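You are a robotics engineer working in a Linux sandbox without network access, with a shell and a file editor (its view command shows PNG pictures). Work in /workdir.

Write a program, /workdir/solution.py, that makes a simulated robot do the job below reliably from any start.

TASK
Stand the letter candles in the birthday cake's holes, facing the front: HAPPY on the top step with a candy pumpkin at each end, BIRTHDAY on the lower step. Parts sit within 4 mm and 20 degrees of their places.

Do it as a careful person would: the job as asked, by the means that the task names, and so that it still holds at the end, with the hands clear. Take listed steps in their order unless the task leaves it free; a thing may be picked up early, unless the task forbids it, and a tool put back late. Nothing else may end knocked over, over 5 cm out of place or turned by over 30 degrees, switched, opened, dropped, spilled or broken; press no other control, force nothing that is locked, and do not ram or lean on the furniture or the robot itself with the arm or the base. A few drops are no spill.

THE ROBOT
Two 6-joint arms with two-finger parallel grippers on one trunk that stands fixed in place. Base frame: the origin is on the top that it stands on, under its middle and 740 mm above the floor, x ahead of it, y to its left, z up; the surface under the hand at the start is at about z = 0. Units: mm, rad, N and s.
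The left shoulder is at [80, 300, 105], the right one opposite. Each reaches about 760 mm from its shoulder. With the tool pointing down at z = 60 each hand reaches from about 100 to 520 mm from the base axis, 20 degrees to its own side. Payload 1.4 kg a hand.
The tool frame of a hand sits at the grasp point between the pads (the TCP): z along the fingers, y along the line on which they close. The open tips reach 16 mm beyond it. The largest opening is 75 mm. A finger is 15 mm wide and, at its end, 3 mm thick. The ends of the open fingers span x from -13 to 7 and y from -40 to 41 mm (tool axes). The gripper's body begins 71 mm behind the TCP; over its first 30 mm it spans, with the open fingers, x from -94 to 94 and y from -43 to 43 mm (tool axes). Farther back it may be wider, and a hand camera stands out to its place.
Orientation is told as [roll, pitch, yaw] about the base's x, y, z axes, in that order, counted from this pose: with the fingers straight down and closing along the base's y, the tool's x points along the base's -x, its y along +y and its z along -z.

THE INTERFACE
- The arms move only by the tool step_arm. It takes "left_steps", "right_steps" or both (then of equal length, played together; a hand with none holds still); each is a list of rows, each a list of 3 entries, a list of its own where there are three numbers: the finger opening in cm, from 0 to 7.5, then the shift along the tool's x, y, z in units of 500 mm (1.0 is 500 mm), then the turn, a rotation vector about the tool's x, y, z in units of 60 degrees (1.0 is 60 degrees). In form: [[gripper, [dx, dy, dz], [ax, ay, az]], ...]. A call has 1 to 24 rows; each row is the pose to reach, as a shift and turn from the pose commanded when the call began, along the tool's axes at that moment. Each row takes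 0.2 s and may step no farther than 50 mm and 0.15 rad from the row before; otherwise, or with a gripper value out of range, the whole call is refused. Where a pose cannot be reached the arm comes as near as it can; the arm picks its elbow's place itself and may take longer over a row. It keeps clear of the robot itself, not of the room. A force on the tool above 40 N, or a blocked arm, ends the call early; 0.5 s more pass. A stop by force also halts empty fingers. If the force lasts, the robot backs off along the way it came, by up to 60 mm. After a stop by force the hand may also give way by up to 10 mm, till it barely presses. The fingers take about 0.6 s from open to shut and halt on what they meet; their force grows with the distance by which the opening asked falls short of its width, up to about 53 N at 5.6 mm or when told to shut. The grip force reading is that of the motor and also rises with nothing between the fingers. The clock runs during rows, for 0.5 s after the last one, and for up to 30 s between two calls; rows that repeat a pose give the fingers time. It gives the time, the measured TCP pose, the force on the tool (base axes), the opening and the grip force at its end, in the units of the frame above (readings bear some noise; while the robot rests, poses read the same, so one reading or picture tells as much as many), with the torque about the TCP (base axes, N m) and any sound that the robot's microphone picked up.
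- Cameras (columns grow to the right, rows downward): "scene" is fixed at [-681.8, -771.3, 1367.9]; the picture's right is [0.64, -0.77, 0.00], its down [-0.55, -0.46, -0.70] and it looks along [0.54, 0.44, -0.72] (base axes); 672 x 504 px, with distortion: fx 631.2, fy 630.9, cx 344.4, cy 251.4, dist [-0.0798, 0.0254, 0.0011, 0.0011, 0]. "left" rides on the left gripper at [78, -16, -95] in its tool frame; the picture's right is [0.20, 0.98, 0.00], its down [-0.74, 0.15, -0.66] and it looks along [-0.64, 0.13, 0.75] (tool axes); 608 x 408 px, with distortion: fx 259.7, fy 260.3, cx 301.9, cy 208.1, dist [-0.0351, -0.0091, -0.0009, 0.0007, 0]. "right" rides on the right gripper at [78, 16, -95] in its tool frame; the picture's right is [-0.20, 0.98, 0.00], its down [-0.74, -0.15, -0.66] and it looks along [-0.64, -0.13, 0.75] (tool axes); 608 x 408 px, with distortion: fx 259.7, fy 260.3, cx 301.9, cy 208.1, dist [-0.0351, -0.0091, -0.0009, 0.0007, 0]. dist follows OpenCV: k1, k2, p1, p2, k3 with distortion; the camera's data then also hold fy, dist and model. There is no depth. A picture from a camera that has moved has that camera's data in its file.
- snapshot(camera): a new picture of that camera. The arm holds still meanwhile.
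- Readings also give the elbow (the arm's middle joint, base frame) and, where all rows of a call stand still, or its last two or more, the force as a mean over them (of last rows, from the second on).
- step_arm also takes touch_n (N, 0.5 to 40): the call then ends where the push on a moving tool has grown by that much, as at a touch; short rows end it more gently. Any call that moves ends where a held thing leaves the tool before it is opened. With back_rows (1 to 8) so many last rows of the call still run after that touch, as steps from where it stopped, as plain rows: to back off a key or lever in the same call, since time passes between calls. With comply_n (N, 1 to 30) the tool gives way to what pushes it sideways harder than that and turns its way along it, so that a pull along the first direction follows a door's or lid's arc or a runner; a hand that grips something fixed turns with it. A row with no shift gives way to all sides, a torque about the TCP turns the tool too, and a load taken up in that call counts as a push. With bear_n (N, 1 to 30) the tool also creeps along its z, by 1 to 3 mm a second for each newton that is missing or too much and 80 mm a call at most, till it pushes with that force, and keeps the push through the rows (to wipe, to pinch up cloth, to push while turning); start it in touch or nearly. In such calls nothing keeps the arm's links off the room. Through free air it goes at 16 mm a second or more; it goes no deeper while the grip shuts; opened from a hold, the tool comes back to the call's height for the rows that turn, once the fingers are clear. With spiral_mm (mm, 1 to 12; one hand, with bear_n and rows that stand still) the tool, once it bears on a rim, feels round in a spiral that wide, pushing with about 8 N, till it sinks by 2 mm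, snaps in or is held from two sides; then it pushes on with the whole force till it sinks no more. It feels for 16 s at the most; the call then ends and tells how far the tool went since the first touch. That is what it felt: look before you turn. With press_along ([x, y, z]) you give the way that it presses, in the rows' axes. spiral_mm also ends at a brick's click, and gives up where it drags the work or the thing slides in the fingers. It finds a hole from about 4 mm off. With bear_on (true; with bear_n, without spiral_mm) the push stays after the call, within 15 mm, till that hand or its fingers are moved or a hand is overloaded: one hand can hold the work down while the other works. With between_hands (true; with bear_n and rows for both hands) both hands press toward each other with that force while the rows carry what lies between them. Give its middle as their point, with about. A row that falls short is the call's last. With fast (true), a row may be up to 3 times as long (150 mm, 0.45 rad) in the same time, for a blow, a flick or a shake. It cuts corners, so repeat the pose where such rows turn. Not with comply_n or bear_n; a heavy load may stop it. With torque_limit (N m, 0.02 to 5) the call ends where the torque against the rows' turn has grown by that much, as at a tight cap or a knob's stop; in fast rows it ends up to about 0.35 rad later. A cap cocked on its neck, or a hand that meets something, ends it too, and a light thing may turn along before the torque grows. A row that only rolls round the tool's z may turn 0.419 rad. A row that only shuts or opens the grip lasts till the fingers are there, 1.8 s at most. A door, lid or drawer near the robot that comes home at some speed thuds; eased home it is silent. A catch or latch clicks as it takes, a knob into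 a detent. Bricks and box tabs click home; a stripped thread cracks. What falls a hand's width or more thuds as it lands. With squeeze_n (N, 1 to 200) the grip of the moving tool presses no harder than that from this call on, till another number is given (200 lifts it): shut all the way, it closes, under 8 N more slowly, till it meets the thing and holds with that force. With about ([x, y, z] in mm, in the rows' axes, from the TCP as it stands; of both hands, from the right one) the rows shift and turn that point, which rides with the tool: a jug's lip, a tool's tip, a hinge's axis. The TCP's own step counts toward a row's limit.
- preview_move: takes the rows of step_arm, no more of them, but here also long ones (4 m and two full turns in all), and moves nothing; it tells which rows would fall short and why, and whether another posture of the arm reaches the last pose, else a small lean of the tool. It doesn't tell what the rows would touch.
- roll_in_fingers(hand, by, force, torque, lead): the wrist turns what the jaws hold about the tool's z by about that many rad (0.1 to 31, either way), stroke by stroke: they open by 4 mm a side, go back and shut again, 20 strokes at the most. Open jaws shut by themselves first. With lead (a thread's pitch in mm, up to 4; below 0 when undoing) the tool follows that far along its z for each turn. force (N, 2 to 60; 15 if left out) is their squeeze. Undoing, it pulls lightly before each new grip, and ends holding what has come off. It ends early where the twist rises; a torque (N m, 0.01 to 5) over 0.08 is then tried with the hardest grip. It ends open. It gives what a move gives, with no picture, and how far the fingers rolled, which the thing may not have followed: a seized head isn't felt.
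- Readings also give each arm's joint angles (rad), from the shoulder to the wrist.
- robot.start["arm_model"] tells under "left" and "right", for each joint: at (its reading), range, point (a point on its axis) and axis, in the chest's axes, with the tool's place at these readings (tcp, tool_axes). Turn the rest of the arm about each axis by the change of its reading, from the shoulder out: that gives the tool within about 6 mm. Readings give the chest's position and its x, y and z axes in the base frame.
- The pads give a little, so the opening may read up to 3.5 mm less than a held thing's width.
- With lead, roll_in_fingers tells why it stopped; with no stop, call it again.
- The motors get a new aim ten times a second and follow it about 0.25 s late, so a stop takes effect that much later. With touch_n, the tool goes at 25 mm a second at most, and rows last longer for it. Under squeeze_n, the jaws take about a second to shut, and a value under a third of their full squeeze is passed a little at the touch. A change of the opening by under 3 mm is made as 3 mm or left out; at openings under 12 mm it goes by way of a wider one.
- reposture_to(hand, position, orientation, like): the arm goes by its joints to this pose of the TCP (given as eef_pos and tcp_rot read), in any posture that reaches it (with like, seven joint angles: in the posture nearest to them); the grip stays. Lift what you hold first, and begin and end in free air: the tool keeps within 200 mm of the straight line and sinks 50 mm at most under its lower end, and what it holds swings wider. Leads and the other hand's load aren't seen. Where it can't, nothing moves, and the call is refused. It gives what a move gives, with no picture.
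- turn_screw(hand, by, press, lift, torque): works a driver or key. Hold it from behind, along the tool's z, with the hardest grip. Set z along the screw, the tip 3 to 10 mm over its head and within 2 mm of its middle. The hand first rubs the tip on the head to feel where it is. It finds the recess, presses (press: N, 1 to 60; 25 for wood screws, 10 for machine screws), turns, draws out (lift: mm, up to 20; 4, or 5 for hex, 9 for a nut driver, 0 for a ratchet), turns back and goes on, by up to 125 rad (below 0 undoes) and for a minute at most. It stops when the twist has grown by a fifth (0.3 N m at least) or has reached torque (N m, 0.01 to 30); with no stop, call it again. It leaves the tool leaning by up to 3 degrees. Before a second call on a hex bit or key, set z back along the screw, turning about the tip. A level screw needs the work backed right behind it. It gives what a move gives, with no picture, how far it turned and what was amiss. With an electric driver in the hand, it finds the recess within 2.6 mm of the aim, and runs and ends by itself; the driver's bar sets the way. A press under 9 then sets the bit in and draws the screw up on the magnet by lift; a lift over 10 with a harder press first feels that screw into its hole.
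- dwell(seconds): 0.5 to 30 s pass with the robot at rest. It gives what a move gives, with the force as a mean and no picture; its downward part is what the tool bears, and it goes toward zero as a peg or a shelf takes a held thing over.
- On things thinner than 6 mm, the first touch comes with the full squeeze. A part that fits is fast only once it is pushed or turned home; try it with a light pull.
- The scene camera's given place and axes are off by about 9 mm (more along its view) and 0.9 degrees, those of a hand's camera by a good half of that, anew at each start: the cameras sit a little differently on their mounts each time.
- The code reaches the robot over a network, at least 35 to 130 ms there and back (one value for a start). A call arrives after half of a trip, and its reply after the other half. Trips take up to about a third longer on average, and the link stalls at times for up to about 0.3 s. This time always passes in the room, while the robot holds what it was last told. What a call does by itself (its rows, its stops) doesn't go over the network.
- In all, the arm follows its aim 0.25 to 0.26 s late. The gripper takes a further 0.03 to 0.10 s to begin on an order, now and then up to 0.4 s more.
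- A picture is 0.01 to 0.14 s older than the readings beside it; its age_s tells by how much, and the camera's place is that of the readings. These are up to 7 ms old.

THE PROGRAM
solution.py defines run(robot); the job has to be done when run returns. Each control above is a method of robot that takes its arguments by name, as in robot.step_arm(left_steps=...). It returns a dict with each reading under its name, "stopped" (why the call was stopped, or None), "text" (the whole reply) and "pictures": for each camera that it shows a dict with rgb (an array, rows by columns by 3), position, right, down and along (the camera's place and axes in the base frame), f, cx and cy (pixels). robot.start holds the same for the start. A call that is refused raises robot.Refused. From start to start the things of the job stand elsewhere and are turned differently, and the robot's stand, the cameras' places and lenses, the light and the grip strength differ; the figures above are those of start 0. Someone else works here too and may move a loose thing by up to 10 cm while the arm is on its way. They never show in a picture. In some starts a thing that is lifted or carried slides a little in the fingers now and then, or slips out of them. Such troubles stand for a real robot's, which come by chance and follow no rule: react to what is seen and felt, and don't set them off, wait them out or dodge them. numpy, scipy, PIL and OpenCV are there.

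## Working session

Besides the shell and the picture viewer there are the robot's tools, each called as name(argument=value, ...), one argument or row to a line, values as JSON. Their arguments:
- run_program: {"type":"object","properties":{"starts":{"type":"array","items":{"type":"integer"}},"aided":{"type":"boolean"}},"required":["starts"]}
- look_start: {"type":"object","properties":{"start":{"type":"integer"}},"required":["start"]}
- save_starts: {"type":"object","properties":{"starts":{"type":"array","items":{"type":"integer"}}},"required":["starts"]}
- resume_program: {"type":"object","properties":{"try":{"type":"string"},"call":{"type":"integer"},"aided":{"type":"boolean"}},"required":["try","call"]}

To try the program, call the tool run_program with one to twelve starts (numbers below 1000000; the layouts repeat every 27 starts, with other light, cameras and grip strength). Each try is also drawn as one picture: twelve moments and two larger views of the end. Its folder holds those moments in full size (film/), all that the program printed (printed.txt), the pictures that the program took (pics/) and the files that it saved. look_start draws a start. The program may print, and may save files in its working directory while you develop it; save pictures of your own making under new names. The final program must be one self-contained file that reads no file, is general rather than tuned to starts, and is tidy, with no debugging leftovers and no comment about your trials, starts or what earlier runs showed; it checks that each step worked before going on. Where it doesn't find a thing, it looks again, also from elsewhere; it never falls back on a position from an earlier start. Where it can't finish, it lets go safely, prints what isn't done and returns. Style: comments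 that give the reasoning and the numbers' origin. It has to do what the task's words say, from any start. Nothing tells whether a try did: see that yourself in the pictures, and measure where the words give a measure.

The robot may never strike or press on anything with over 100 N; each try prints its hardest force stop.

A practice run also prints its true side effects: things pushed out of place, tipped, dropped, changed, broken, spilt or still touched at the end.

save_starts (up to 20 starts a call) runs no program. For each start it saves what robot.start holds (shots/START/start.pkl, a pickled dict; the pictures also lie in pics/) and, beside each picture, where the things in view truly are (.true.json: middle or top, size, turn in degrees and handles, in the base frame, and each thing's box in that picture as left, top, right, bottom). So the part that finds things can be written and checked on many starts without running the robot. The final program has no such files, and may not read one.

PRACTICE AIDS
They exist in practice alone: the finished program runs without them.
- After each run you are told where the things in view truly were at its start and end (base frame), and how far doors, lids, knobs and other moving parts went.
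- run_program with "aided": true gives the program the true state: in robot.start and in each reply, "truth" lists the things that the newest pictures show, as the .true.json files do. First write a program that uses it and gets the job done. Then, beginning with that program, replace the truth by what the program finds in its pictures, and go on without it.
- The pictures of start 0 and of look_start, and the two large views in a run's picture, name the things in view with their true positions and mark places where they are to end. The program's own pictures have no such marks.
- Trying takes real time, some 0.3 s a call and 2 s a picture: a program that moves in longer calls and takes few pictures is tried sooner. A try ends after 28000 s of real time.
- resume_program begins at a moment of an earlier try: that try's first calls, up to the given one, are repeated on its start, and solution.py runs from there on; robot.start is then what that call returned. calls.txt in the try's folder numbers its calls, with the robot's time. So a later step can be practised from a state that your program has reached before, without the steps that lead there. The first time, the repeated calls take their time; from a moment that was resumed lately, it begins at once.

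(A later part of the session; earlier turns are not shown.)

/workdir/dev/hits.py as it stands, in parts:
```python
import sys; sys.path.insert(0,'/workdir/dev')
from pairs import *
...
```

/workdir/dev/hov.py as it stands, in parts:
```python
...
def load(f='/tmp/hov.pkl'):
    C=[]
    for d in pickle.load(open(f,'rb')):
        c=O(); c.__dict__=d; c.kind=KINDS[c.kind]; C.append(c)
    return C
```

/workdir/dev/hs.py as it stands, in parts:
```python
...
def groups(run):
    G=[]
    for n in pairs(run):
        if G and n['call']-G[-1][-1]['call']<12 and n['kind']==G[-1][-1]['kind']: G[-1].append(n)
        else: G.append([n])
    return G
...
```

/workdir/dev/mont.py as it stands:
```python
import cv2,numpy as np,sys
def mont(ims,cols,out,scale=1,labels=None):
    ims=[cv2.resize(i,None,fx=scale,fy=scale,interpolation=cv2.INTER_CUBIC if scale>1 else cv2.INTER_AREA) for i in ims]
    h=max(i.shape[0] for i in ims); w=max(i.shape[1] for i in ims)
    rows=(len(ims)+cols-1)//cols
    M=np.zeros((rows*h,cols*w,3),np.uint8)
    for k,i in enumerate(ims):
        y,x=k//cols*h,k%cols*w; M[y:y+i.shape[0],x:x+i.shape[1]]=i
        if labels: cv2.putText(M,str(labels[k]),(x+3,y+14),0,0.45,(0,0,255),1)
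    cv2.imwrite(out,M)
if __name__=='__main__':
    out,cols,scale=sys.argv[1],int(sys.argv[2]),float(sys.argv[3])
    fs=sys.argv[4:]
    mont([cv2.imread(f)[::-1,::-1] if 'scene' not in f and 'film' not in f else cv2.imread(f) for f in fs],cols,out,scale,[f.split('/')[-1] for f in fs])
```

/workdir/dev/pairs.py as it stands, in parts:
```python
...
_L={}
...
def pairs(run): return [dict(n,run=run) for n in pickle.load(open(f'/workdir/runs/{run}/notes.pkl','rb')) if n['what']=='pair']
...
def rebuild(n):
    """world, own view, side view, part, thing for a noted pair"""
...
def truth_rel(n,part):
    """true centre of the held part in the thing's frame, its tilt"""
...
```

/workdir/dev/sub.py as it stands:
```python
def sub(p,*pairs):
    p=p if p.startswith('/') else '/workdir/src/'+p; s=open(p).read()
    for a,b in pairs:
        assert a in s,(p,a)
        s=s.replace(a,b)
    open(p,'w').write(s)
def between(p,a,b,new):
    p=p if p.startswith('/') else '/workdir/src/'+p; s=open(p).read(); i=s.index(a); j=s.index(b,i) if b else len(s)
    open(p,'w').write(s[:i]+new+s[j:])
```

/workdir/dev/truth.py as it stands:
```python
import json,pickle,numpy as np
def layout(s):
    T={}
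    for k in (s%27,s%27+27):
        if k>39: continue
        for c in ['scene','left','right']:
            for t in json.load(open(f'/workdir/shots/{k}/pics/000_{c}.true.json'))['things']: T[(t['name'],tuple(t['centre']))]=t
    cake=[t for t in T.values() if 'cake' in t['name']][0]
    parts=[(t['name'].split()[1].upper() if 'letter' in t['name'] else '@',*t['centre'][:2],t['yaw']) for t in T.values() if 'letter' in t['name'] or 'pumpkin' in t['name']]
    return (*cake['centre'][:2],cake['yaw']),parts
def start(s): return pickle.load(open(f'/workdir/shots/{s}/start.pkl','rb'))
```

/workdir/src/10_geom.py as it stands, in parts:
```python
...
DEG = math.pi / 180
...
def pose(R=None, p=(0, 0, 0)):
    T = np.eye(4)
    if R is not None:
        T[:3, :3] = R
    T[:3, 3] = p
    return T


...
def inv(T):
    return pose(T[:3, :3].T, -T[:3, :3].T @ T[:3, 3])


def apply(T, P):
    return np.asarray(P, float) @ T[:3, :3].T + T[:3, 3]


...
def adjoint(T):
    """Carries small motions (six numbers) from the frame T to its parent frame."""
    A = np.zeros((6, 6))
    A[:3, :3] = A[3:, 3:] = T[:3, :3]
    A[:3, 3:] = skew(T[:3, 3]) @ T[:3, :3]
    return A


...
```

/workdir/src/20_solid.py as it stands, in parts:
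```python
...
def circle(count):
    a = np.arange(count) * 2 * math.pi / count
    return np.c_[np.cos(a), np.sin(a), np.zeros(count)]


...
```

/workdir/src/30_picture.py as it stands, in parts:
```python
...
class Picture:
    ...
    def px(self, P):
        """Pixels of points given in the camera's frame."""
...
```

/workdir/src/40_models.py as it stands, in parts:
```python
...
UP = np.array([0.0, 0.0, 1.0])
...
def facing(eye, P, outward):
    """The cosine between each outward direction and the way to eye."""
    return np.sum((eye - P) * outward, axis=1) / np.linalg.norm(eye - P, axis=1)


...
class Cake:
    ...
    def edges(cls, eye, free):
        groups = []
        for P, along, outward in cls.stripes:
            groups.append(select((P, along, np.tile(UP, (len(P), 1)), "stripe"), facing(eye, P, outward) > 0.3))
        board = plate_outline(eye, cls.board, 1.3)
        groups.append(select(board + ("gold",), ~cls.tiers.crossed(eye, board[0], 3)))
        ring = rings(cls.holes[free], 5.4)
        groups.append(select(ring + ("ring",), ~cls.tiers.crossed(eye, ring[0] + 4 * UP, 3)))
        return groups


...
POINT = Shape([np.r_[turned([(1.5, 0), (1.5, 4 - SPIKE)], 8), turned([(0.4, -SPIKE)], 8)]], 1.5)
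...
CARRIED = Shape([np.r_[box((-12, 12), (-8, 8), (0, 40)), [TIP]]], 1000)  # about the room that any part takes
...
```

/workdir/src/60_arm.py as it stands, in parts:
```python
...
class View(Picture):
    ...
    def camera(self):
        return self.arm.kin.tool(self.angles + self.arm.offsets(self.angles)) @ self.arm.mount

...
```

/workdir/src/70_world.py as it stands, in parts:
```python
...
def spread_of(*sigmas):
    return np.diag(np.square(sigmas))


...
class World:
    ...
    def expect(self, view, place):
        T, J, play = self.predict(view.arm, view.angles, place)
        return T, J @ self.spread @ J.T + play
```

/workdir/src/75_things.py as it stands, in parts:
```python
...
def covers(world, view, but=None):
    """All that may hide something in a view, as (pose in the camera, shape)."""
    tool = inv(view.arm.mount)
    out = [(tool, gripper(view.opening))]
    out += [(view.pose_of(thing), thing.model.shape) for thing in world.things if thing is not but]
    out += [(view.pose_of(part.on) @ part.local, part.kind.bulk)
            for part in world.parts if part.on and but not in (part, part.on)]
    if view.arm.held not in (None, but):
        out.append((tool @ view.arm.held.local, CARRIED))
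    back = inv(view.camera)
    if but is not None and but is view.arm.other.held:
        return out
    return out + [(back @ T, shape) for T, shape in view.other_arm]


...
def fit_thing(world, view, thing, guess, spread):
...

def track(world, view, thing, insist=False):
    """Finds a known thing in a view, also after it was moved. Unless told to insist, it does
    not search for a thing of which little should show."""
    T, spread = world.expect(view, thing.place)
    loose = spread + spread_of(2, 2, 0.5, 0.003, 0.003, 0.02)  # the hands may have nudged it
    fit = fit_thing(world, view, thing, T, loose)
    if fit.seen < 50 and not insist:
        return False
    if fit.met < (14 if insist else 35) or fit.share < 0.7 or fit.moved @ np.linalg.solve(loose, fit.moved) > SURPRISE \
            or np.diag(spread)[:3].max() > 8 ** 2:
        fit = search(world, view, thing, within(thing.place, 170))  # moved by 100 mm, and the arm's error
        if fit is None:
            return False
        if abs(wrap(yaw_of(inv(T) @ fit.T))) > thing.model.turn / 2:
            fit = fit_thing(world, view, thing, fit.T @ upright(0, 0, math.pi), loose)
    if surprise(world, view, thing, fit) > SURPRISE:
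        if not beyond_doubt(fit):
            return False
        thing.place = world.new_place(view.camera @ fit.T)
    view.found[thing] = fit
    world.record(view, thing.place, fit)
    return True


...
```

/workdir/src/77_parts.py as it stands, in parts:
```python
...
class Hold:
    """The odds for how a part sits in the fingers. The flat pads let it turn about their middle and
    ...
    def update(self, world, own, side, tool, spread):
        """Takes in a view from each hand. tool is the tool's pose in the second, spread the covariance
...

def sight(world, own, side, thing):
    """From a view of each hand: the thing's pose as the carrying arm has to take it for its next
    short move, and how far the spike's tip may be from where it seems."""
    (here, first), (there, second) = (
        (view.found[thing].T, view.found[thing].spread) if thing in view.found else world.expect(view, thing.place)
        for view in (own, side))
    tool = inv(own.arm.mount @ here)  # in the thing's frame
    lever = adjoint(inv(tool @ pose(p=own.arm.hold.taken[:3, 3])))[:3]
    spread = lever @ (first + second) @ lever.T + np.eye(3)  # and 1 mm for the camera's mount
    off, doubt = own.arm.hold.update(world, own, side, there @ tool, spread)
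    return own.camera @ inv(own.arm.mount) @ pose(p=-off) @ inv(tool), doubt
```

View /workdir/view/a.png

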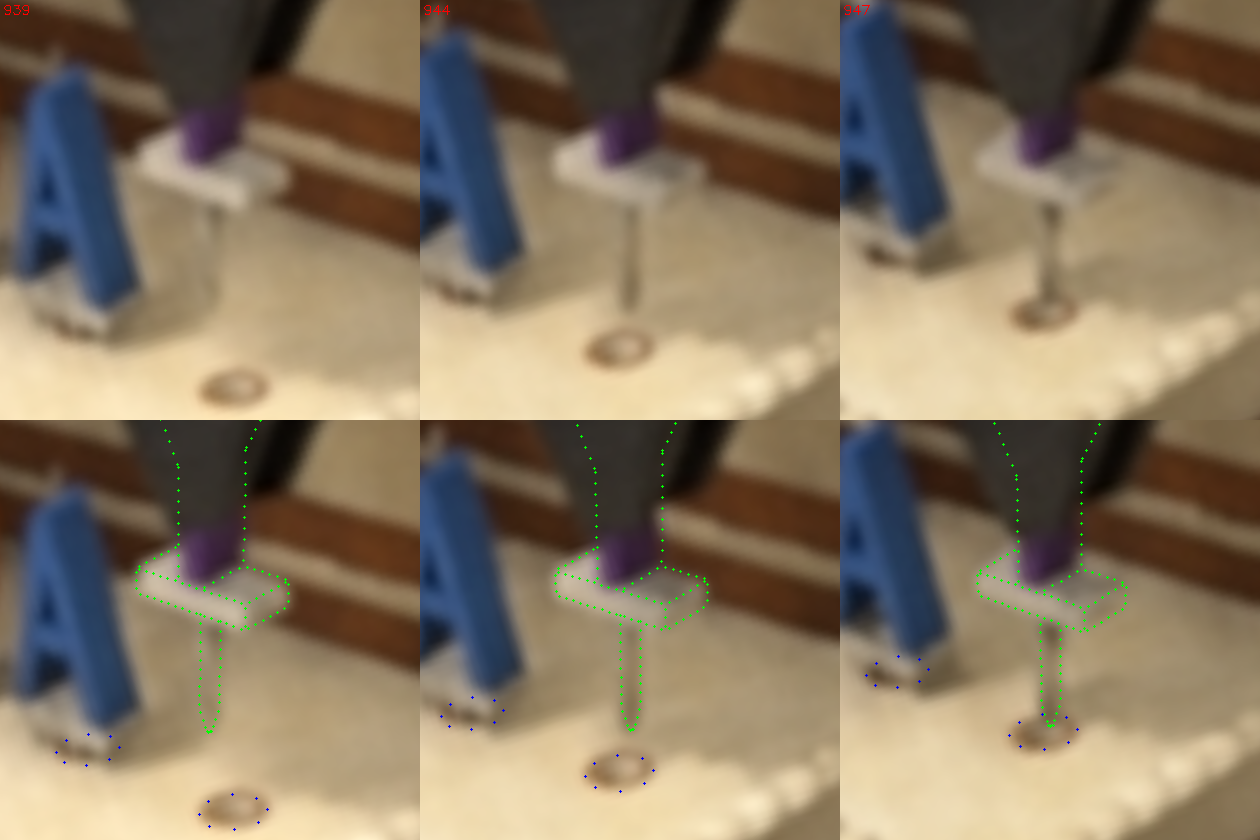

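```bash
cd /workdir; python - <<'E'
import sys; sys.path.insert(0,'/workdir/dev')
from sub import *
sub('75_things.py',
('''    if view.arm.held not in (None, but):
        out.append((tool @ view.arm.held.local, CARRIED))
''','''    held = view.arm.held
    if held not in (None, but):
        out += [(tool @ held.local, shape) for shape in [held.kind.bulk, POINT]]
'''),
('''def track(world, view, thing, insist=False):''','''LOOSE = spread_of(2, 2, 1, 0.003, 0.003, 0.02)  # a thing may have been nudged, and the arm has some play


def track(world, view, thing, insist=False):'''),
("    loose = spread + spread_of(2, 2, 0.5, 0.003, 0.003, 0.02)  # the hands may have nudged it\n","    loose = spread + LOOSE\n"))
sub('40_models.py',("facing(eye, P, outward) > 0.3))","facing(eye, P, outward) > least))"),
("        for P, along, outward in cls.stripes:\n","        for P, along, outward in cls.stripes:\n            least = np.clip(np.linalg.norm(eye - P, axis=1) / 600, 0.15, 0.3)  # flatter, a stripe is too thin\n"))
between('77_parts.py','def sight(',None,'''def sight(world, own, side, thing):
    """From a view of each hand: the thing's pose as the carrying arm has to take it for its next
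    short move, and how far the spike's tip may be from where it seems."""
    guess, spread = world.expect(own, thing.place)
    # The watcher vouches that the thing stands in its place, so here even a few edges are of use.
    near, far = own.found.get(thing) or fit_thing(world, own, thing, guess, spread + LOOSE), side.found[thing]
    here, first = (near.T, near.spread) if near.share > 0.5 else (guess, spread + LOOSE)
    tool = inv(own.arm.mount @ here)  # in the thing's frame
    lever = adjoint(inv(tool @ pose(p=own.arm.hold.taken[:3, 3])))[:3]
    spread = lever @ (first + far.spread) @ lever.T + np.eye(3)  # and 1 mm for the camera's mount
    off, doubt = own.arm.hold.update(world, own, side, far.T @ tool, spread)
    return own.camera @ inv(own.arm.mount) @ pose(p=-off) @ inv(tool), doubt
''')
E
cd dev; cat > hs2.py <<'E'
from hs import *
import pairs as PP
# caches, for all noted pairs, the refitted cake poses and match tables
def do(run):
    out=[]
    for gi,g in enumerate(groups(run)):
        if run=='018_start16' and g[0]['call']>950: continue
        hold=None
        for i,n in enumerate(g):
            if run=='018_start16' and n['call']>944: continue
            w,own,side,part,th=rebuild(n)
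            if hold is None: hold=Hold(part)
            else: part.local=hold.part.local; hold.part=part
            own.arm.hold=hold
            old=own.found.get(th)
            f=fit_thing(w,own,th,own.expect[0],own.expect[1]+LOOSE); own.found.pop(th,None)
            if f.met>=14 and f.share>0.6: own.found[th]=f
            tabs=[]; om=Hold.matches; ou=Hold.update; args=[]
            hold.matches=lambda *a: (tabs.append(om(hold,*a)),(tabs[-1][0].copy(),tabs[-1][1]))[1]
            hold.update=lambda *a: (args.append(a[3:]),ou(hold,*a))[1]
            base,doubt=sight(w,own,side,th)
            X=inv(base)@own.camera@inv(own.arm.mount)@part.local
            out.append(dict(run=run,g=gi,i=i,call=n['call'],kind=n['kind'],seat=n['seat'],thing=n['thing'],X=X,doubt=doubt,truth=truth_rel(n,part),taken=hold.taken,
                tabs=[(t.astype(np.float16),J) for t,J in tabs],toolside=args[0][0],spread=args[0][1],side=side.found[th].T,fit=(f.met,f.seen,f.T,f.spread),old=old and old.T,mount=own.arm.mount,expect=own.expect))
    PP._L.clear(); pickle.dump(out,open(f'/tmp/hs_{run}.pkl','wb'))
for r in sys.argv[1:]: do(r)
E
export OMP_NUM_THREADS=1; python hs2.py 018_start16 018_start31 018_start14 & python hs2.py 018_start13 018_start39 018_start28; wait
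```

```text
(no output)
```

```bash
cd /workdir/dev; cat > hs3.py <<'E'
from boot import *
R=sum([pickle.load(open(f,'rb')) for f in sorted(glob.glob('/tmp/hs_*.pkl'))],[])
def errs(R):
    S=[r for r in R if r['truth']]
    for r in S: r['e']=apply(r['X'],[0,0,3 if r['kind']=='pumpkin' else 9])-r['truth'][0]
    for run in {r['run'] for r in S}:   # the truth's cake pose is rounded
        Q=[r for r in S if r['run']==run]; A=np.array([[[1,0,-r['seat'][1,3]/100],[0,1,r['seat'][0,3]/100]] for r in Q]).reshape(-1,3); b=np.array([r['e'][:2] for r in Q]).ravel()
        c=np.linalg.solve(A.T@A+np.eye(3)*2,A.T@b); c=np.clip(c,[-.7,-.7,-.9],[.7,.7,.9])
        for r,d in zip(Q,(A@c).reshape(-1,2)): r['e'][:2]-=d
    return S
if __name__=='__main__':
    S=errs(R)
    for run in sorted({r['run'] for r in S}):
        E=np.array([r['e'] for r in S if r['run']==run and r['i']>0]); print(run,len(E),'mean',E.mean(0),'sd',E.std(0),'max',abs(E).max(0))
    for r in S:
        if r['i']>0 and (np.linalg.norm(r['e'][:2])>1.8 or r['old'] is None): print(r['run'][-2:],r['call'],r['kind'][:2],r['i'],r['e'],'own',r['fit'][:2],r['old'] is not None,np.sqrt(np.diag(r['spread'])),'eye',(inv(r['side'])[:3,3]-r['seat'][:3,3]).round())
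E
python hs3.py
```

```text
018_start13 42 mean [-0.02 -0.04  0.43] sd [0.53 0.48 0.65] max [1.59 1.15 2.24]
018_start14 32 mean [-0.02 -0.02  0.35] sd [0.54 0.48 0.69] max [1.46 1.27 1.9 ]
018_start16 33 mean [0.01 0.09 0.58] sd [0.75 0.58 0.57] max [1.64 1.66 1.75]
018_start28 35 mean [ 0.04 -0.01  0.24] sd [0.38 0.42 0.74] max [0.92 0.86 3.3 ]
018_start31 43 mean [-0.02 -0.02  0.34] sd [0.51 0.45 0.71] max [1.34 1.03 2.57]
018_start39 38 mean [ 0.06 -0.01  0.34] sd [0.69 0.56 0.53] max [1.57 1.31 1.44]
13 896 D 1 [ 0.29 -1.15 -0.11] own (23, 33) False [2.53 1.09 1.17] eye [159. 206. 194.]
13 1020 Y 1 [-0.86 -0.24  0.12] own (13, 13) False [1.21 1.2  1.41] eye [116. 259. 163.]
13 1024 Y 2 [-1.59 -1.05 -0.13] own (13, 20) False [1.31 1.17 1.23] eye [116. 259. 163.]
13 1030 Y 3 [ 0.57 -0.25  0.62] own (13, 13) False [1.2  1.17 1.33] eye [116. 259. 163.]
14 891 Y 1 [ 0.71 -0.7   1.15] own (6, 6) False [2.43 1.28 1.76] eye [-321. -255.  151.]
14 894 Y 2 [ 1.37 -0.35  0.74] own (8, 8) False [2.42 1.24 1.49] eye [-322. -255.  151.]
16 672 R 2 [-1.55 -1.01  0.66] own (25, 25) True [1.04 1.06 1.1 ] eye [ 167. -147.  155.]
16 943 Y 1 [0.97 0.13 1.44] own (11, 11) False [2.52 1.5  1.87] eye [ 189. -203.  164.]
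28 1234 Y 1 [-0.12 -0.28 -0.14] own (12, 12) False [2.28 1.24 1.51] eye [  13. -275.   83.]
28 1237 Y 2 [ 0.35  0.62 -0.27] own (13, 13) False [1.23 1.23 1.3 ] eye [  13. -275.   83.]
31 603 I 2 [-0.48  0.52 -0.47] own (14, 14) False [1.23 1.08 1.43] eye [ 74. 240. 221.]
31 719 T 1 [ 0.8   0.68 -0.45] own (8, 8) False [1.26 1.1  1.75] eye [ 79. 238. 230.]
31 722 T 2 [-0.22  0.21 -0.33] own (9, 9) False [1.24 1.09 1.62] eye [ 78. 238. 231.]
31 780 H 1 [ 0.4  -0.12  0.58] own (16, 16) False [1.21 1.1  1.55] eye [ 88. 233. 216.]
31 784 H 2 [ 0.84 -0.35 -0.38] own (10, 10) False [1.3  1.09 1.61] eye [ 88. 233. 216.]
39 1030 Y 1 [0.1  0.94 0.37] own (13, 13) False [1.65 1.24 1.34] eye [318.  89. 157.]
39 1036 Y 2 [-0.18  1.01  0.6 ] own (12, 12) False [1.56 1.54 1.82] eye [318.  90. 157.]
```

```bash
cd /workdir/dev; cat > /tmp/r3.py <<'E'
import sys; sys.path.insert(0,'/workdir/dev')
from pairs import *
ims=[];lab=[]
for run,calls in(('018_start13',(230,233,236,1020,1030)),('018_start31',(713,719,722))):
  for n in pairs(run):
    if n['call'] in calls:
        w,own,side,part,th=rebuild(n); f=fit_thing(w,own,th,own.expect[0],own.expect[1]+LOOSE); T=f.T
        h=n['seat'][:3,3]-4*UP
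        g=np.stack(np.meshgrid(np.arange(-10,10,.05),np.arange(-10,10,.05)),-1)
        im=cv2.remap(own.rgb[...,::-1].astype(np.uint8),own.px(apply(T,np.dstack([g,np.zeros(g.shape[:2])])+h)).astype(np.float32),None,cv2.INTER_CUBIC)
        for r in (2,3,4,5): 
            for a in range(0,360,30): cv2.circle(im,(int(200+20*r*math.cos(a*DEG)),int(200+20*r*math.sin(a*DEG))),1,(255,0,0),-1)
        ims.append(im); lab.append(str(n['call']))
mont(ims,4,'/workdir/view/a.png',1,lab)
E
python /tmp/r3.py
```

```text
(no output)
```

View /workdir/view/a.png

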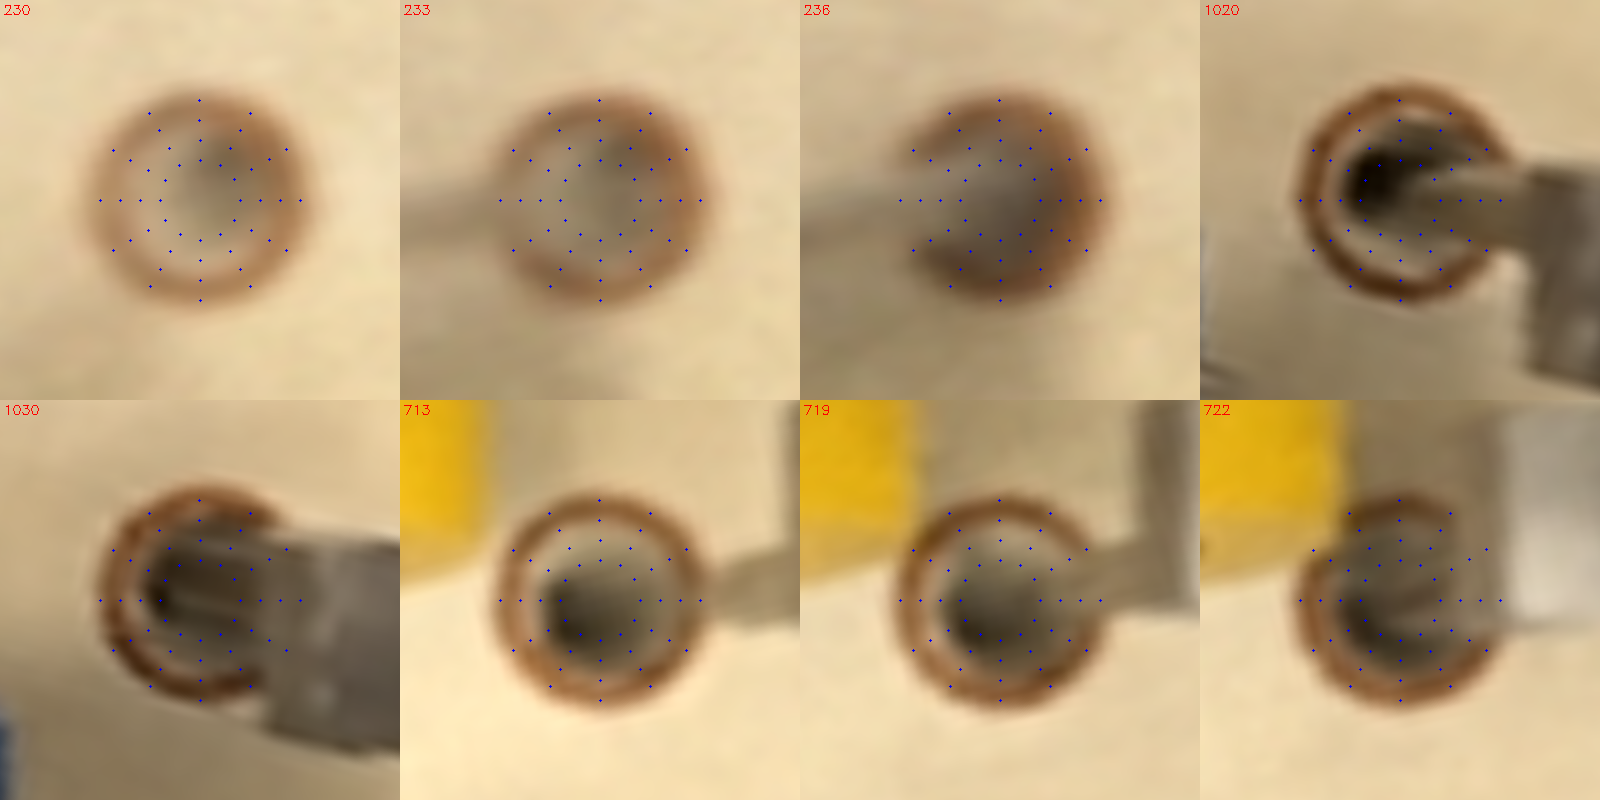

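```bash
cd /workdir; python - <<'E'
import re,glob,numpy as np
np.set_printoptions(precision=2,suppress=True,linewidth=200)
rows=[]
for f in sorted(glob.glob('runs/018*/printed.txt')):
    prev=None
    for m in re.finditer(r'\[(\d+)\] h(-?\d+) steer \[(.*?)\] tip \[(.*?)\] doubt ([\d.]+) F \[(.*?)\]',open(f).read()):
        if '16' in f and int(m[1])>944: break
        r=dict(f=f[-14:-12],c=int(m[1]),gap=int(m[2]),st=np.array(m[3].split(),float),tip=np.array(m[4].split(),float),d=float(m[5]),prev=prev); rows.append(r); prev=r
for g in (12,5,-2):
    S=[r for r in rows if r['gap']==g]; n=lambda k:np.array([np.linalg.norm(r[k][:2]) for r in S])
    print(g,len(S),'steer',np.percentile(n('st'),[50,90,99,100]),'tip',np.percentile(n('tip'),[50,90,99,100]),'z',np.percentile([r['tip'][2]-g for r in S],[0,5,50,95,100]),'doubt',np.percentile([r['d'] for r in S],[50,90,100]),'calls',np.percentile([r['c']-r['prev']['c']-2 for r in S if r['prev']],[10,50,90]))
for r in rows:
    if r['gap']==-2 and np.linalg.norm(r['tip'][:2])>1.4: print(r['f'],r['c'],r['prev']['st'],r['prev']['tip'],'->',r['st'],r['tip'])
E
```

```text
12 104 steer [ 0.61  0.94  2.05 10.77] tip [ 2.02  3.44  5.12 15.23] z [-3.9  -2.08  0.6   2.68  5.7 ] doubt [0.3 0.5 0.7] calls [42. 45. 51.]
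5 125 steer [0.71 1.26 2.72 3.01] tip [1.03 2.2  2.92 3.66] z [-3.   -1.48 -0.2   1.76  2.9 ] doubt [0.2 0.4 0.9] calls [1. 2. 4.]
-2 104 steer [0.57 0.94 1.4  1.89] tip [0.72 1.3  3.07 3.4 ] z [-2.7  -1.07  0.4   1.78  2.8 ] doubt [0.2 0.3 0.9] calls [1. 1. 3.]
13 721 [ 0.3  1.6 -0.4] [0.4 1.3 5. ] -> [ 1.  -1.6 -0.5] [ 1.4 -3.1 -0.1]
13 900 [0.1 0.1 1.1] [-0.4  0.3  4.4] -> [-0.   0.5 -1.2] [-0.9 -1.7 -1.9]
16 673 [ 0.  -0.5 -1.8] [-0.8  0.2  6.6] -> [ 0.4 -0.4 -0.3] [-1.5 -0.2 -1.6]
16 837 [0.5 0.1 0.4] [-0.7  0.4  4.9] -> [ 0.1 -0.8 -0.7] [-1.4  0.2 -1.4]
28 956 [-0.2 -0.   0.2] [ 0.2 -0.3  4.7] -> [ 0.  -0.6 -0.2] [-1.7  0.8 -1.3]
31 295 [ 0.8 -0.1  1.2] [0.9 1.4 4.1] -> [-0.4 -0.2  0.7] [-1.7 -2.6 -2.2]
31 665 [-1.1 -0.9  1. ] [ 1.3 -1.2  4.4] -> [ 0.1  0.1 -0.1] [ 0.5 -1.4 -1.2]
```

```bash
cd /workdir && wc -l src/*.py && cat src/10_geom.py src/20_solid.py src/30_picture.py
```

```text
  185 src/10_geom.py
  109 src/20_solid.py
  192 src/30_picture.py
  180 src/40_models.py
  169 src/60_arm.py
  123 src/70_world.py
  154 src/75_things.py
  225 src/77_parts.py
  236 src/80_plan.py
  308 src/90_job.py
 1881 total
import collections
import contextlib
import copy
import functools
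import itertools
import math

import cv2
import numpy as np
from scipy import ndimage
from scipy.spatial import ConvexHull

# --------------------------------------------------------------------------------------
# Poses: 4 x 4 matrices, mm and rad
# --------------------------------------------------------------------------------------

DOWN = np.diag([-1.0, 1.0, -1.0])  # tool axes at roll = pitch = yaw = 0
DEG = math.pi / 180


def rot(v):
    return cv2.Rodrigues(np.asarray(v, float))[0]


def rotvec(R):
    sine = 0.5 * np.array([R[2, 1] - R[1, 2], R[0, 2] - R[2, 0], R[1, 0] - R[0, 1]])
    if np.trace(R) > 2.99:  # OpenCV rounds very small turns to nothing
        return sine * (1 + sine @ sine / 6)
    return cv2.Rodrigues(np.ascontiguousarray(R))[0].ravel()


def pose(R=None, p=(0, 0, 0)):
    T = np.eye(4)
    if R is not None:
        T[:3, :3] = R
    T[:3, 3] = p
    return T


def upright(x, y, yaw, z=0.0):
    return pose(rot([0, 0, yaw]), (x, y, z))


def inv(T):
    return pose(T[:3, :3].T, -T[:3, :3].T @ T[:3, 3])


def apply(T, P):
    return np.asarray(P, float) @ T[:3, :3].T + T[:3, 3]


def nudge(x):
    """The small motion given as six numbers: shift, then rotation vector."""
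    return pose(rot(x[3:]), x[:3])


def six(T):
    return np.r_[T[:3, 3], rotvec(T[:3, :3])]


def apart(A, B):
    """How far two poses differ, with a degree counted as a millimetre."""
    return np.linalg.norm(six(inv(A) @ B) / np.repeat([1, DEG], 3))


def skew(v):
    return np.array([[0, -v[2], v[1]], [v[2], 0, -v[0]], [-v[1], v[0], 0]])


def adjoint(T):
    """Carries small motions (six numbers) from the frame T to its parent frame."""
    A = np.zeros((6, 6))
    A[:3, :3] = A[3:, 3:] = T[:3, :3]
    A[:3, 3:] = skew(T[:3, 3]) @ T[:3, :3]
    return A


def raised(T, dz):
    return pose(p=(0, 0, dz)) @ T


def yaw_of(T):
    return math.atan2(T[1, 0], T[0, 0])


def wrap(a):
    return (a + math.pi) % (2 * math.pi) - math.pi


def level(T):
    """The same place and yaw, standing on the table."""
    return upright(T[0, 3], T[1, 3], yaw_of(T))


def read_pose(reply, hand):
    roll, pitch, yaw = reply[hand + "_tcp_rot"]
    R = rot([0, 0, yaw]) @ rot([0, pitch, 0]) @ rot([roll, 0, 0]) @ DOWN
    return pose(R, reply[hand + "_eef_pos"])


class Kinematics:
    """Closed form for the arm in arm_model: a turret, three parallel pitch joints, and a
    sideways and a rolling wrist joint whose axes meet in the point called the wrist."""

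    def __init__(self, model, chest):
        used = [0, 1, 3, 4, 5, 6]  # the third of the seven listed joints is a dummy
        point = np.array(model["point"])[used] + chest
        axis = np.array(model["axis"])[used]
        self.base = point[0, :2]
        self.offset = np.linalg.norm(point[1, :2] - self.base)
        self.height = point[1, 2]
        self.upper = np.linalg.norm(point[2] - point[1])
        self.fore = np.linalg.norm(point[3] - point[2])
        wrist = point[5] + axis[5] * ((point[4] - point[5]) @ axis[5])
        self.drop = np.linalg.norm(wrist - point[3])
        u, _, vt = np.linalg.svd(np.array(model["tool_axes"]).T)
        tool = pose(u @ vt, np.array(model["tcp"]) + chest)
        self.wrist = apply(inv(tool), wrist) * [1, 0, 1]
        # The angles here count about +z, +y, +y, +y, +x, +z of the unturned arm; the
        # model's ranges are carried over to them.
        here = self.angles(tool)
        sense = np.sign(np.sum(axis * self.chain(here)[2], axis=1))
        room = np.array(model["range"])[used] - np.array(model["at"])[used, None]
        self.low, self.high = np.sort(here[:, None] + sense[:, None] * room, axis=1).T

    def angles(self, T):
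        """Joint angles for a tool pose, elbow up; None beyond the arm's length."""
        wrist = apply(T, self.wrist)
        dx, dy = wrist[:2] - self.base
        M = rot([0, 0, -math.atan2(dy, dx)]) @ T[:3, :3] @ DOWN
        return self.posture(wrist, math.atan2(M[0, 2], M[2, 2]),
                            -math.asin(max(-1, min(1, M[1, 2]))), math.atan2(M[1, 0], M[1, 1]))

    def posture(self, wrist, pitch, sideways, roll):
        dx, dy = wrist[:2] - self.base
        r = math.hypot(dx, dy) - self.offset + self.drop * math.sin(pitch)
        z = wrist[2] - self.height + self.drop * math.cos(pitch)
        c = (r * r + z * z - self.upper ** 2 - self.fore ** 2) / (2 * self.upper * self.fore)
        if abs(c) >= 1:
            return None
        elbow = math.acos(c)
        shoulder = math.atan2(r, z) - math.atan2(self.fore * math.sin(elbow), self.upper + self.fore * c)
        return np.array([math.atan2(dy, dx), shoulder, elbow, pitch - shoulder - elbow, sideways, roll])

    def between(self, a, b, count):
        """Postures from a to b that take the wrist along a straight line."""
        ends = [np.r_[self.chain(q)[1][-1], q[1:4].sum(), q[4:]] for q in (a, b)]
        path = []
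        for t in np.linspace(0, 1, count):
            x = (1 - t) * ends[0] + t * ends[1]
            q = self.posture(x[:3], *x[3:])
            path.append(np.clip((1 - t) * a + t * b if q is None else q,
                                np.minimum(self.low + 0.1, np.minimum(a, b)),
                                np.maximum(self.high - 0.1, np.maximum(a, b))))

    def chain(self, q):
        """The tool pose, and a point on each joint's axis with that axis."""
        turret = rot([0, 0, q[0]])
        out, side, up = turret.T
        pitch = q[1] + q[2] + q[3]
        base = np.r_[self.base, 0]
        shoulder = base + self.offset * out + self.height * up
        elbow = shoulder + self.upper * (math.sin(q[1]) * out + math.cos(q[1]) * up)
        bend = elbow + self.fore * (math.sin(q[1] + q[2]) * out + math.cos(q[1] + q[2]) * up)
        wrist = bend - self.drop * (math.sin(pitch) * out + math.cos(pitch) * up)
        R4 = turret @ rot([0, pitch, 0])
        R5 = R4 @ rot([q[4], 0, 0])
        R = R5 @ rot([0, 0, q[5]]) @ DOWN
        return (pose(R, wrist - R @ self.wrist), np.array([base, shoulder, elbow, bend, wrist, wrist]),
                np.array([up, side, side, side, R4[:, 0], R5[:, 2]]))

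    def tool(self, q):
        return self.chain(q)[0]

    def radius(self, q):
        """Of the wrist from the turret's axis. Near that axis the turret can't follow the tool."""
        upper, fore, hand = np.sin(np.cumsum(q[1:4]))
        return self.offset + self.upper * upper + self.fore * fore - self.drop * hand

    def spare(self, q):
        """How far the posture is from a joint's end, the stretched elbow or the turret's axis, in rad."""
        if q is None:
            return -1.0
        return min((q - self.low).min(), (self.high - q).min(), 0.4 * (q[2] - 0.25), (self.radius(q) - 50) / 300)


# --------------------------------------------------------------------------------------
# Convex solids: they give outlines to look for, hide things, and stand in the way
# --------------------------------------------------------------------------------------

class Shape:
    """A union of convex solids, each given by points that it spans. step is the spacing of
    the points on its edges."""

    def __init__(self, solids, step):
        hulls = [ConvexHull(np.asarray(points, float)) for points in solids]
        self.solids = [hull.points[hull.vertices] for hull in hulls]
        planes = [np.unique(hull.equations.round(4), axis=0) for hull in hulls]
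        most = max(map(len, planes))
        self.planes = np.array([np.resize(rows, (most, 4)) for rows in planes])
        edges = np.array([row for hull in hulls for row in self.edge_points(hull, step)])
        self.edges = edges[self.distance(edges[:, 0]) > -0.05]
        self.points = np.concatenate(self.solids + [self.edges[:, 0]])

    @staticmethod
    def edge_points(hull, step):
        """Gives: a point on an edge, the edge's direction, and the normals of its two faces."""
        for face, others in enumerate(hull.neighbors):
            for k, other in enumerate(others):
                first, second = hull.equations[[face, other], :3]
                if other > face and first @ second < 0.9999:
                    a, b = hull.points[np.delete(hull.simplices[face], k)]
                    length = np.linalg.norm(b - a)
                    count = max(1, round(length / step))
                    for i in range(count):
                        yield a + (b - a) * (i + 0.5) / count, (b - a) / length, first, second

    def distance(self, P):
        """Distance of points from the shape: below 0 inside, a little short off its edges."""
        return (self.planes[..., :3] @ P.T + self.planes[..., 3:]).max(axis=1).min(axis=0)

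    def crossed(self, eye, P, grow=0.0):
        """Which of the lines from eye to the points P pass through the shape."""
        start = (self.planes[..., :3] @ eye + self.planes[..., 3] - grow)[..., None]
        rate = self.planes[..., :3] @ (P - eye).T
        rate[np.abs(rate) < 1e-9] = 1e-9
        at = -start / rate
        enter = np.where(rate < 0, at, 0).max(axis=1)
        leave = np.where(rate > 0, at, 1).min(axis=1)
        return (np.maximum(enter, 0) < np.minimum(leave, 1)).any(axis=0)

    def creases(self, eye):
        """All edges that are turned toward eye: (points, along, outward)."""
        P, along, first, second = self.edges.transpose(1, 0, 2)
        shown = np.maximum(np.sum((eye - P) * first, axis=1), np.sum((eye - P) * second, axis=1)) > 0
        return P[shown], along[shown], (first + second)[shown]

    def outline(self, eye, clear):
        """The outline as seen from eye, where at least clear mm of background show beside it."""
        P, along, first, second = self.edges.transpose(1, 0, 2)
        rim = np.sum((eye - P) * first, axis=1) * np.sum((eye - P) * second, axis=1) < 0
        P, along, outward = P[rim], along[rim], (first + second)[rim]
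        across = np.cross(along, P - eye)
        across *= (np.sign(np.sum(across * outward, axis=1)) / np.linalg.norm(across, axis=1))[:, None]
        covered = np.zeros(len(P), bool)
        for offset in (0.1, clear):
            covered |= self.crossed(eye, eye + 3 * (P + offset * across - eye))
        return P[~covered], along[~covered], across[~covered]


def box(xs, ys, zs):
    return np.array([(x, y, z) for x in xs for y in ys for z in zs], float)


def circle(count):
    a = np.arange(count) * 2 * math.pi / count
    return np.c_[np.cos(a), np.sin(a), np.zeros(count)]


def turned(profile, count):
    """The solid with these (radius, height) round the z axis."""
    return np.concatenate([radius * circle(count) + (0, 0, z) for radius, z in profile])


def slab(half_x, y0, y1, radius, zs):
    """A box with rounded upright edges."""
    rim = radius * circle(8)
    centres = [(x, y, z) for x in (radius - half_x, half_x - radius) for y in (y0 + radius, y1 - radius) for z in zs]
    return np.concatenate([rim + centre for centre in centres])


def border(half_x, y0, y1, radius, z, step):
    """Points round a level rectangle with rounded corners: (points, along, outward)."""
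    points, outward = [], []
    centres = np.array([(half_x - radius, y1 - radius, z), (radius - half_x, y1 - radius, z),
                        (radius - half_x, y0 + radius, z), (half_x - radius, y0 + radius, z)])
    for k, centre in enumerate(centres):
        outward.append(circle(8)[2 * k + 1])
        points.append(centre + radius * outward[-1])
        side, run = circle(4)[(k + 1) % 4], centres[(k + 1) % 4] - centre
        count = round(np.linalg.norm(run) / step)
        outward += [side] * count
        points += [centre + radius * side + run * (i + 0.5) / count for i in range(count)]
    return np.array(points), np.cross((0, 0, 1), outward), np.array(outward)


def hidden(eye, P, things, grow=0.0):
    """Which points are hidden from eye by things, given as (pose, shape)."""
    out = np.zeros(len(P), bool)
    for T, thing in things:
        back = inv(T)
        out |= thing.crossed(apply(back, eye), apply(back, P), grow)
    return out


# --------------------------------------------------------------------------------------
# Pictures, and fitting the pose of a known shape to their edges
# --------------------------------------------------------------------------------------

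# Colours as log(red/green), log(blue/green) and log(green), the first two counted from
# the gripper's grey: their middle and their scatter, measured on the things themselves.
COLOURS = {
    "grey": ((0.00, 0.02, 5.1), (0.06, 0.06, 0.45)),
    "dark": ((0.00, 0.00, 3.6), (0.08, 0.08, 0.45)),
    "cream": ((0.02, -0.14, 5.3), (0.06, 0.06, 0.30)),
    "wood": ((0.21, -0.33, 4.85), (0.07, 0.07, 0.33)),
    "stripe": ((0.42, -0.50, 4.0), (0.08, 0.10, 0.30)),
    "gold": ((0.24, -0.82, 4.75), (0.09, 0.16, 0.35)),
    "orange": ((0.61, -1.05, 4.6), (0.12, 0.25, 0.38)),
    "yellow": ((0.25, -1.60, 4.9), (0.10, 0.40, 0.35)),
    "brown": ((0.36, -0.28, 4.15), (0.08, 0.09, 0.33)),
    "red": ((1.00, -0.22, 3.9), (0.20, 0.13, 0.38)),
    "pink": ((0.62, 0.31, 4.45), (0.13, 0.10, 0.38)),
    "purple": ((0.44, 0.67, 4.1), (0.12, 0.16, 0.38)),
    "blue": ((-0.38, 0.46, 4.4), (0.15, 0.12, 0.38)),
    "teal": ((-0.80, -0.02, 4.65), (0.25, 0.12, 0.38)),
    "green": ((-0.66, -0.61, 4.55), (0.22, 0.14, 0.42)),
}


def chroma(rgb):
    light = np.log(rgb + 8)  # the 8 keeps the grain of dark pixels from swinging the ratios
    return np.stack([light[..., 0] - light[..., 1], light[..., 2] - light[..., 1], light[..., 1]], -1)


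class Picture:
    def __init__(self, data):
        self.rgb = np.asarray(data["rgb"], np.float32)
        self.size = np.array(self.rgb.shape[1::-1])
        self.focal = np.array([data["f"], data["fy"]])
        self.centre = np.array([data["cx"], data["cy"]])
        self.dist = np.array(data["dist"], float)
        u, _, vt = np.linalg.svd(np.array([data["right"], data["down"], data["along"]]).T)
        self.read = pose(u @ vt, data["position"])  # where the robot takes the camera to be
        # The colour cast shows on the gripper's grey body, in the middle of the picture's lower edge.
        self.cast = np.median(chroma(self.rgb[-70:, 200:-200]), axis=(0, 1))[:2]

    def features(self):
        """For each colour, how likely each pixel is to be of it."""
        colour = chroma(cv2.GaussianBlur(self.rgb, (0, 0), 0.6))
        colour[..., :2] -= self.cast
        odds = {}
        for name, (middle, scatter) in COLOURS.items():
            off = cv2.transform(colour, np.c_[np.eye(3), -np.array(middle)] / np.array(scatter)[:, None])
            odds[name] = (1 + cv2.transform(off * off, np.ones((1, 3))) / 4) ** -3
        total = sum(odds.values())
        features = {name: value / total for name, value in odds.items()}
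        features["brown"] += features["stripe"]  # the T, in its shades, spans both
        features["timber"] = features["wood"] + features["brown"]  # wood, lit or shaded
        features["shade"] = -0.8 * colour[..., 2]
        features["ring"] = 0.8 * (colour[..., 0] - colour[..., 1] - colour[..., 2])
        return features

    def grain(self):
        """The direction of any edge, light to dark or dark to light, as the cosine and sine of twice
        its normal's angle. It fades off the edge's middle, and at steps as low as the noise (0.02)."""
        dy, dx = np.gradient(chroma(cv2.GaussianBlur(self.rgb, (0, 0), 0.7)) * np.float32((2, 2, 1)), axis=(0, 1))
        xx, yy, xy = ((a * b).sum(axis=-1) for a, b in ((dx, dx), (dy, dy), (dx, dy)))
        return np.dstack([xx - yy, 2 * xy]) / (ndimage.maximum_filter(xx + yy, 3)[..., None] + 0.02 ** 2)

    def normals(self, T, P, along, outward):
        """Of edge points: their pixels, their motion, and the way across each edge, outward."""
        uv, J = self.motion(T, P)
        across = np.einsum("nij,nj->ni", J[..., :3], along)[:, ::-1] * (1, -1)
        sense = np.sign(np.einsum("ni,nij,nj->n", across, J[..., :3], outward))
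        return uv, J, across * (sense / (np.linalg.norm(across, axis=1) + 1e-9))[:, None]

    def px(self, P):
        """Pixels of points given in the camera's frame."""
        xy = P[..., :2] / np.maximum(P[..., 2:], 1e-3)
        x, y = xy[..., 0], xy[..., 1]
        r = np.minimum(x * x + y * y, 3.0)  # the lens model folds back beyond the picture's corners
        k1, k2, p1, p2, k3 = self.dist
        gain = 1 + r * (k1 + r * (k2 + r * k3))
        bent = np.stack([x * gain + 2 * p1 * x * y + p2 * (r + 2 * x * x),
                         y * gain + 2 * p2 * x * y + p1 * (r + 2 * y * y)], -1)
        return bent * self.focal + self.centre

    def rays(self, uv):
        xy = (np.asarray(uv, float) - self.centre) / self.focal
        for _ in range(8):
            xy = xy + (uv - self.px(np.c_[xy, np.ones(len(xy))])) / self.focal
        return np.c_[xy, np.ones(len(xy))]

    def shows(self, P, margin=4):
        uv = self.px(P)
        return (P[..., 2] > 20) & np.all((uv > margin) & (uv < self.size - margin), axis=-1)

    def motion(self, T, P):
        """How the pixels of a thing's points P move with a small motion of the thing."""
        uv = self.px(apply(T, P))
        shifts = np.stack([self.px(apply(T, P + 0.01 * e)) - uv for e in np.eye(3)], -1) / 0.01
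        return uv, np.concatenate([shifts, np.cross(P[:, None], shifts)], -1)


def sample(image, uv):
    """The image at a table of pixels (rows x columns x 2)."""
    return cv2.remap(image, uv.astype(np.float32), None, cv2.INTER_LINEAR, borderMode=cv2.BORDER_REPLICATE)


def find_edges(picture, uv, across, feature, reach):
    """Looks from each pixel uv up to reach pixels along and against across for the place
    where the feature falls. Gives how far off that place is, and the height of the fall."""
    s = np.arange(-reach - 3, reach + 3.01, 0.5)
    line = uv[:, None] + s[:, None] * across[:, None]
    beside = across[:, None, ::-1] * (1, -1)
    colours, value = (sum(sample(image, line + k * beside) for k in (-1, 0, 1)) / 3
                      for image in (picture.rgb, picture.features[feature]))
    fall = -5 * ndimage.gaussian_filter1d(value, 2, axis=1, order=1)
    fall[:, :5] = fall[:, -5:] = -1
    i, k = np.arange(len(uv)), (fall * np.exp(-0.4 * (s / reach) ** 2)).argmax(axis=1)
    height = fall[i, k]
    # A feature is not linear in the light, so it would shift a blurred edge. The exact
    # place is the steepest point of the mix between the colours on the two sides.
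    contrast = colours[i, np.maximum(k - 5, 0)] - colours[i, np.minimum(k + 5, len(s) - 1)]
    fall = -ndimage.gaussian_filter1d(np.einsum("nsc,nc->ns", colours, contrast), 1.4, axis=1, order=1)
    near = np.abs(np.arange(len(s)) - k[:, None]) <= 3
    k = np.where(near, fall, -np.inf).argmax(axis=1).clip(1, len(s) - 2)
    before, top, after = fall[i, k - 1], fall[i, k], fall[i, k + 1]
    return s[k] + 0.25 * np.clip((before - after) / (before - 2 * top + after - 1e-9), -2, 2), height


class Fit:
    """The pose T of a thing in the camera's frame, from a guess with the covariance spread.

    edges(T) lists what shows at the pose T, in the thing's frame, as groups of: points on
    edges, their directions, the way out of the thing, and a feature that falls that way.
    info and pull are what the picture alone says: its cost is x'(info)x - 2(pull)'x for a
    small motion x of T. seen counts the edge points in view, met those found in place."""

    def __init__(self, picture, guess, spread, edges):
        self.T, self.info, self.pull = guess, np.zeros((6, 6)), np.zeros(6)
        self.seen = self.met = 0
        self.prior, self.moved = np.linalg.inv(spread), np.zeros(6)
        reach, last_rounds = None, 2
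        while last_rounds:
            groups = self.in_view(picture, edges)
            if not groups:
                self.seen = self.met = 0
                return
            J = np.concatenate([group[0] for group in groups])
            if reach is None:
                reach = np.clip(2.5 * np.sqrt(np.percentile(np.sum(J @ spread * J, axis=1), 80)), 3, 26)
            found = [find_edges(picture, *group[1:], reach) for group in groups]
            offset, height = (np.concatenate(column) for column in zip(*found))
            self.improve(guess, J, offset, np.clip(height / 0.2 - 0.5, 0, 1), reach / 5)
            last_rounds -= reach == 3
            reach = max(3, 0.6 * reach)

    def in_view(self, picture, edges):
        groups = []
        for P, along, outward, feature in edges(self.T):
            keep = picture.shows(apply(self.T, P))
            if keep.any():
                uv, J, across = picture.normals(self.T, P[keep], along[keep], outward[keep])
                groups.append((np.einsum("ni,nij->nj", across, J), uv, across, feature))
        return groups

    def improve(self, guess, J, offset, sure, tolerance):
        """A robust least-squares step; the tolerance (pixels) narrows as it goes."""
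        step = np.zeros(6)
        for slack in (4, 2, 1.5, 1, 1):
            weight = sure / (1 + ((offset - J @ step) / (slack * tolerance)) ** 2) ** 2 / tolerance ** 2
            self.info = J.T @ (J * weight[:, None])
            step = np.linalg.solve(self.info + self.prior, J.T @ (weight * offset) - self.prior @ self.moved)
        self.T = self.T @ nudge(step)
        self.moved = six(inv(guess) @ self.T)
        self.left = offset - J @ step
        self.pull = J.T @ (weight * self.left)
        self.hits = (sure > 0.3) & (np.abs(self.left) < 0.8)
        self.seen, self.met = len(offset), int(self.hits.sum())

    @property
    def share(self):
        return self.met / max(self.seen, 1)

    @property
    def merit(self):
        return 2 * self.met - self.seen

    @property
    def spread(self):
        return np.linalg.inv(self.info + self.prior)
```

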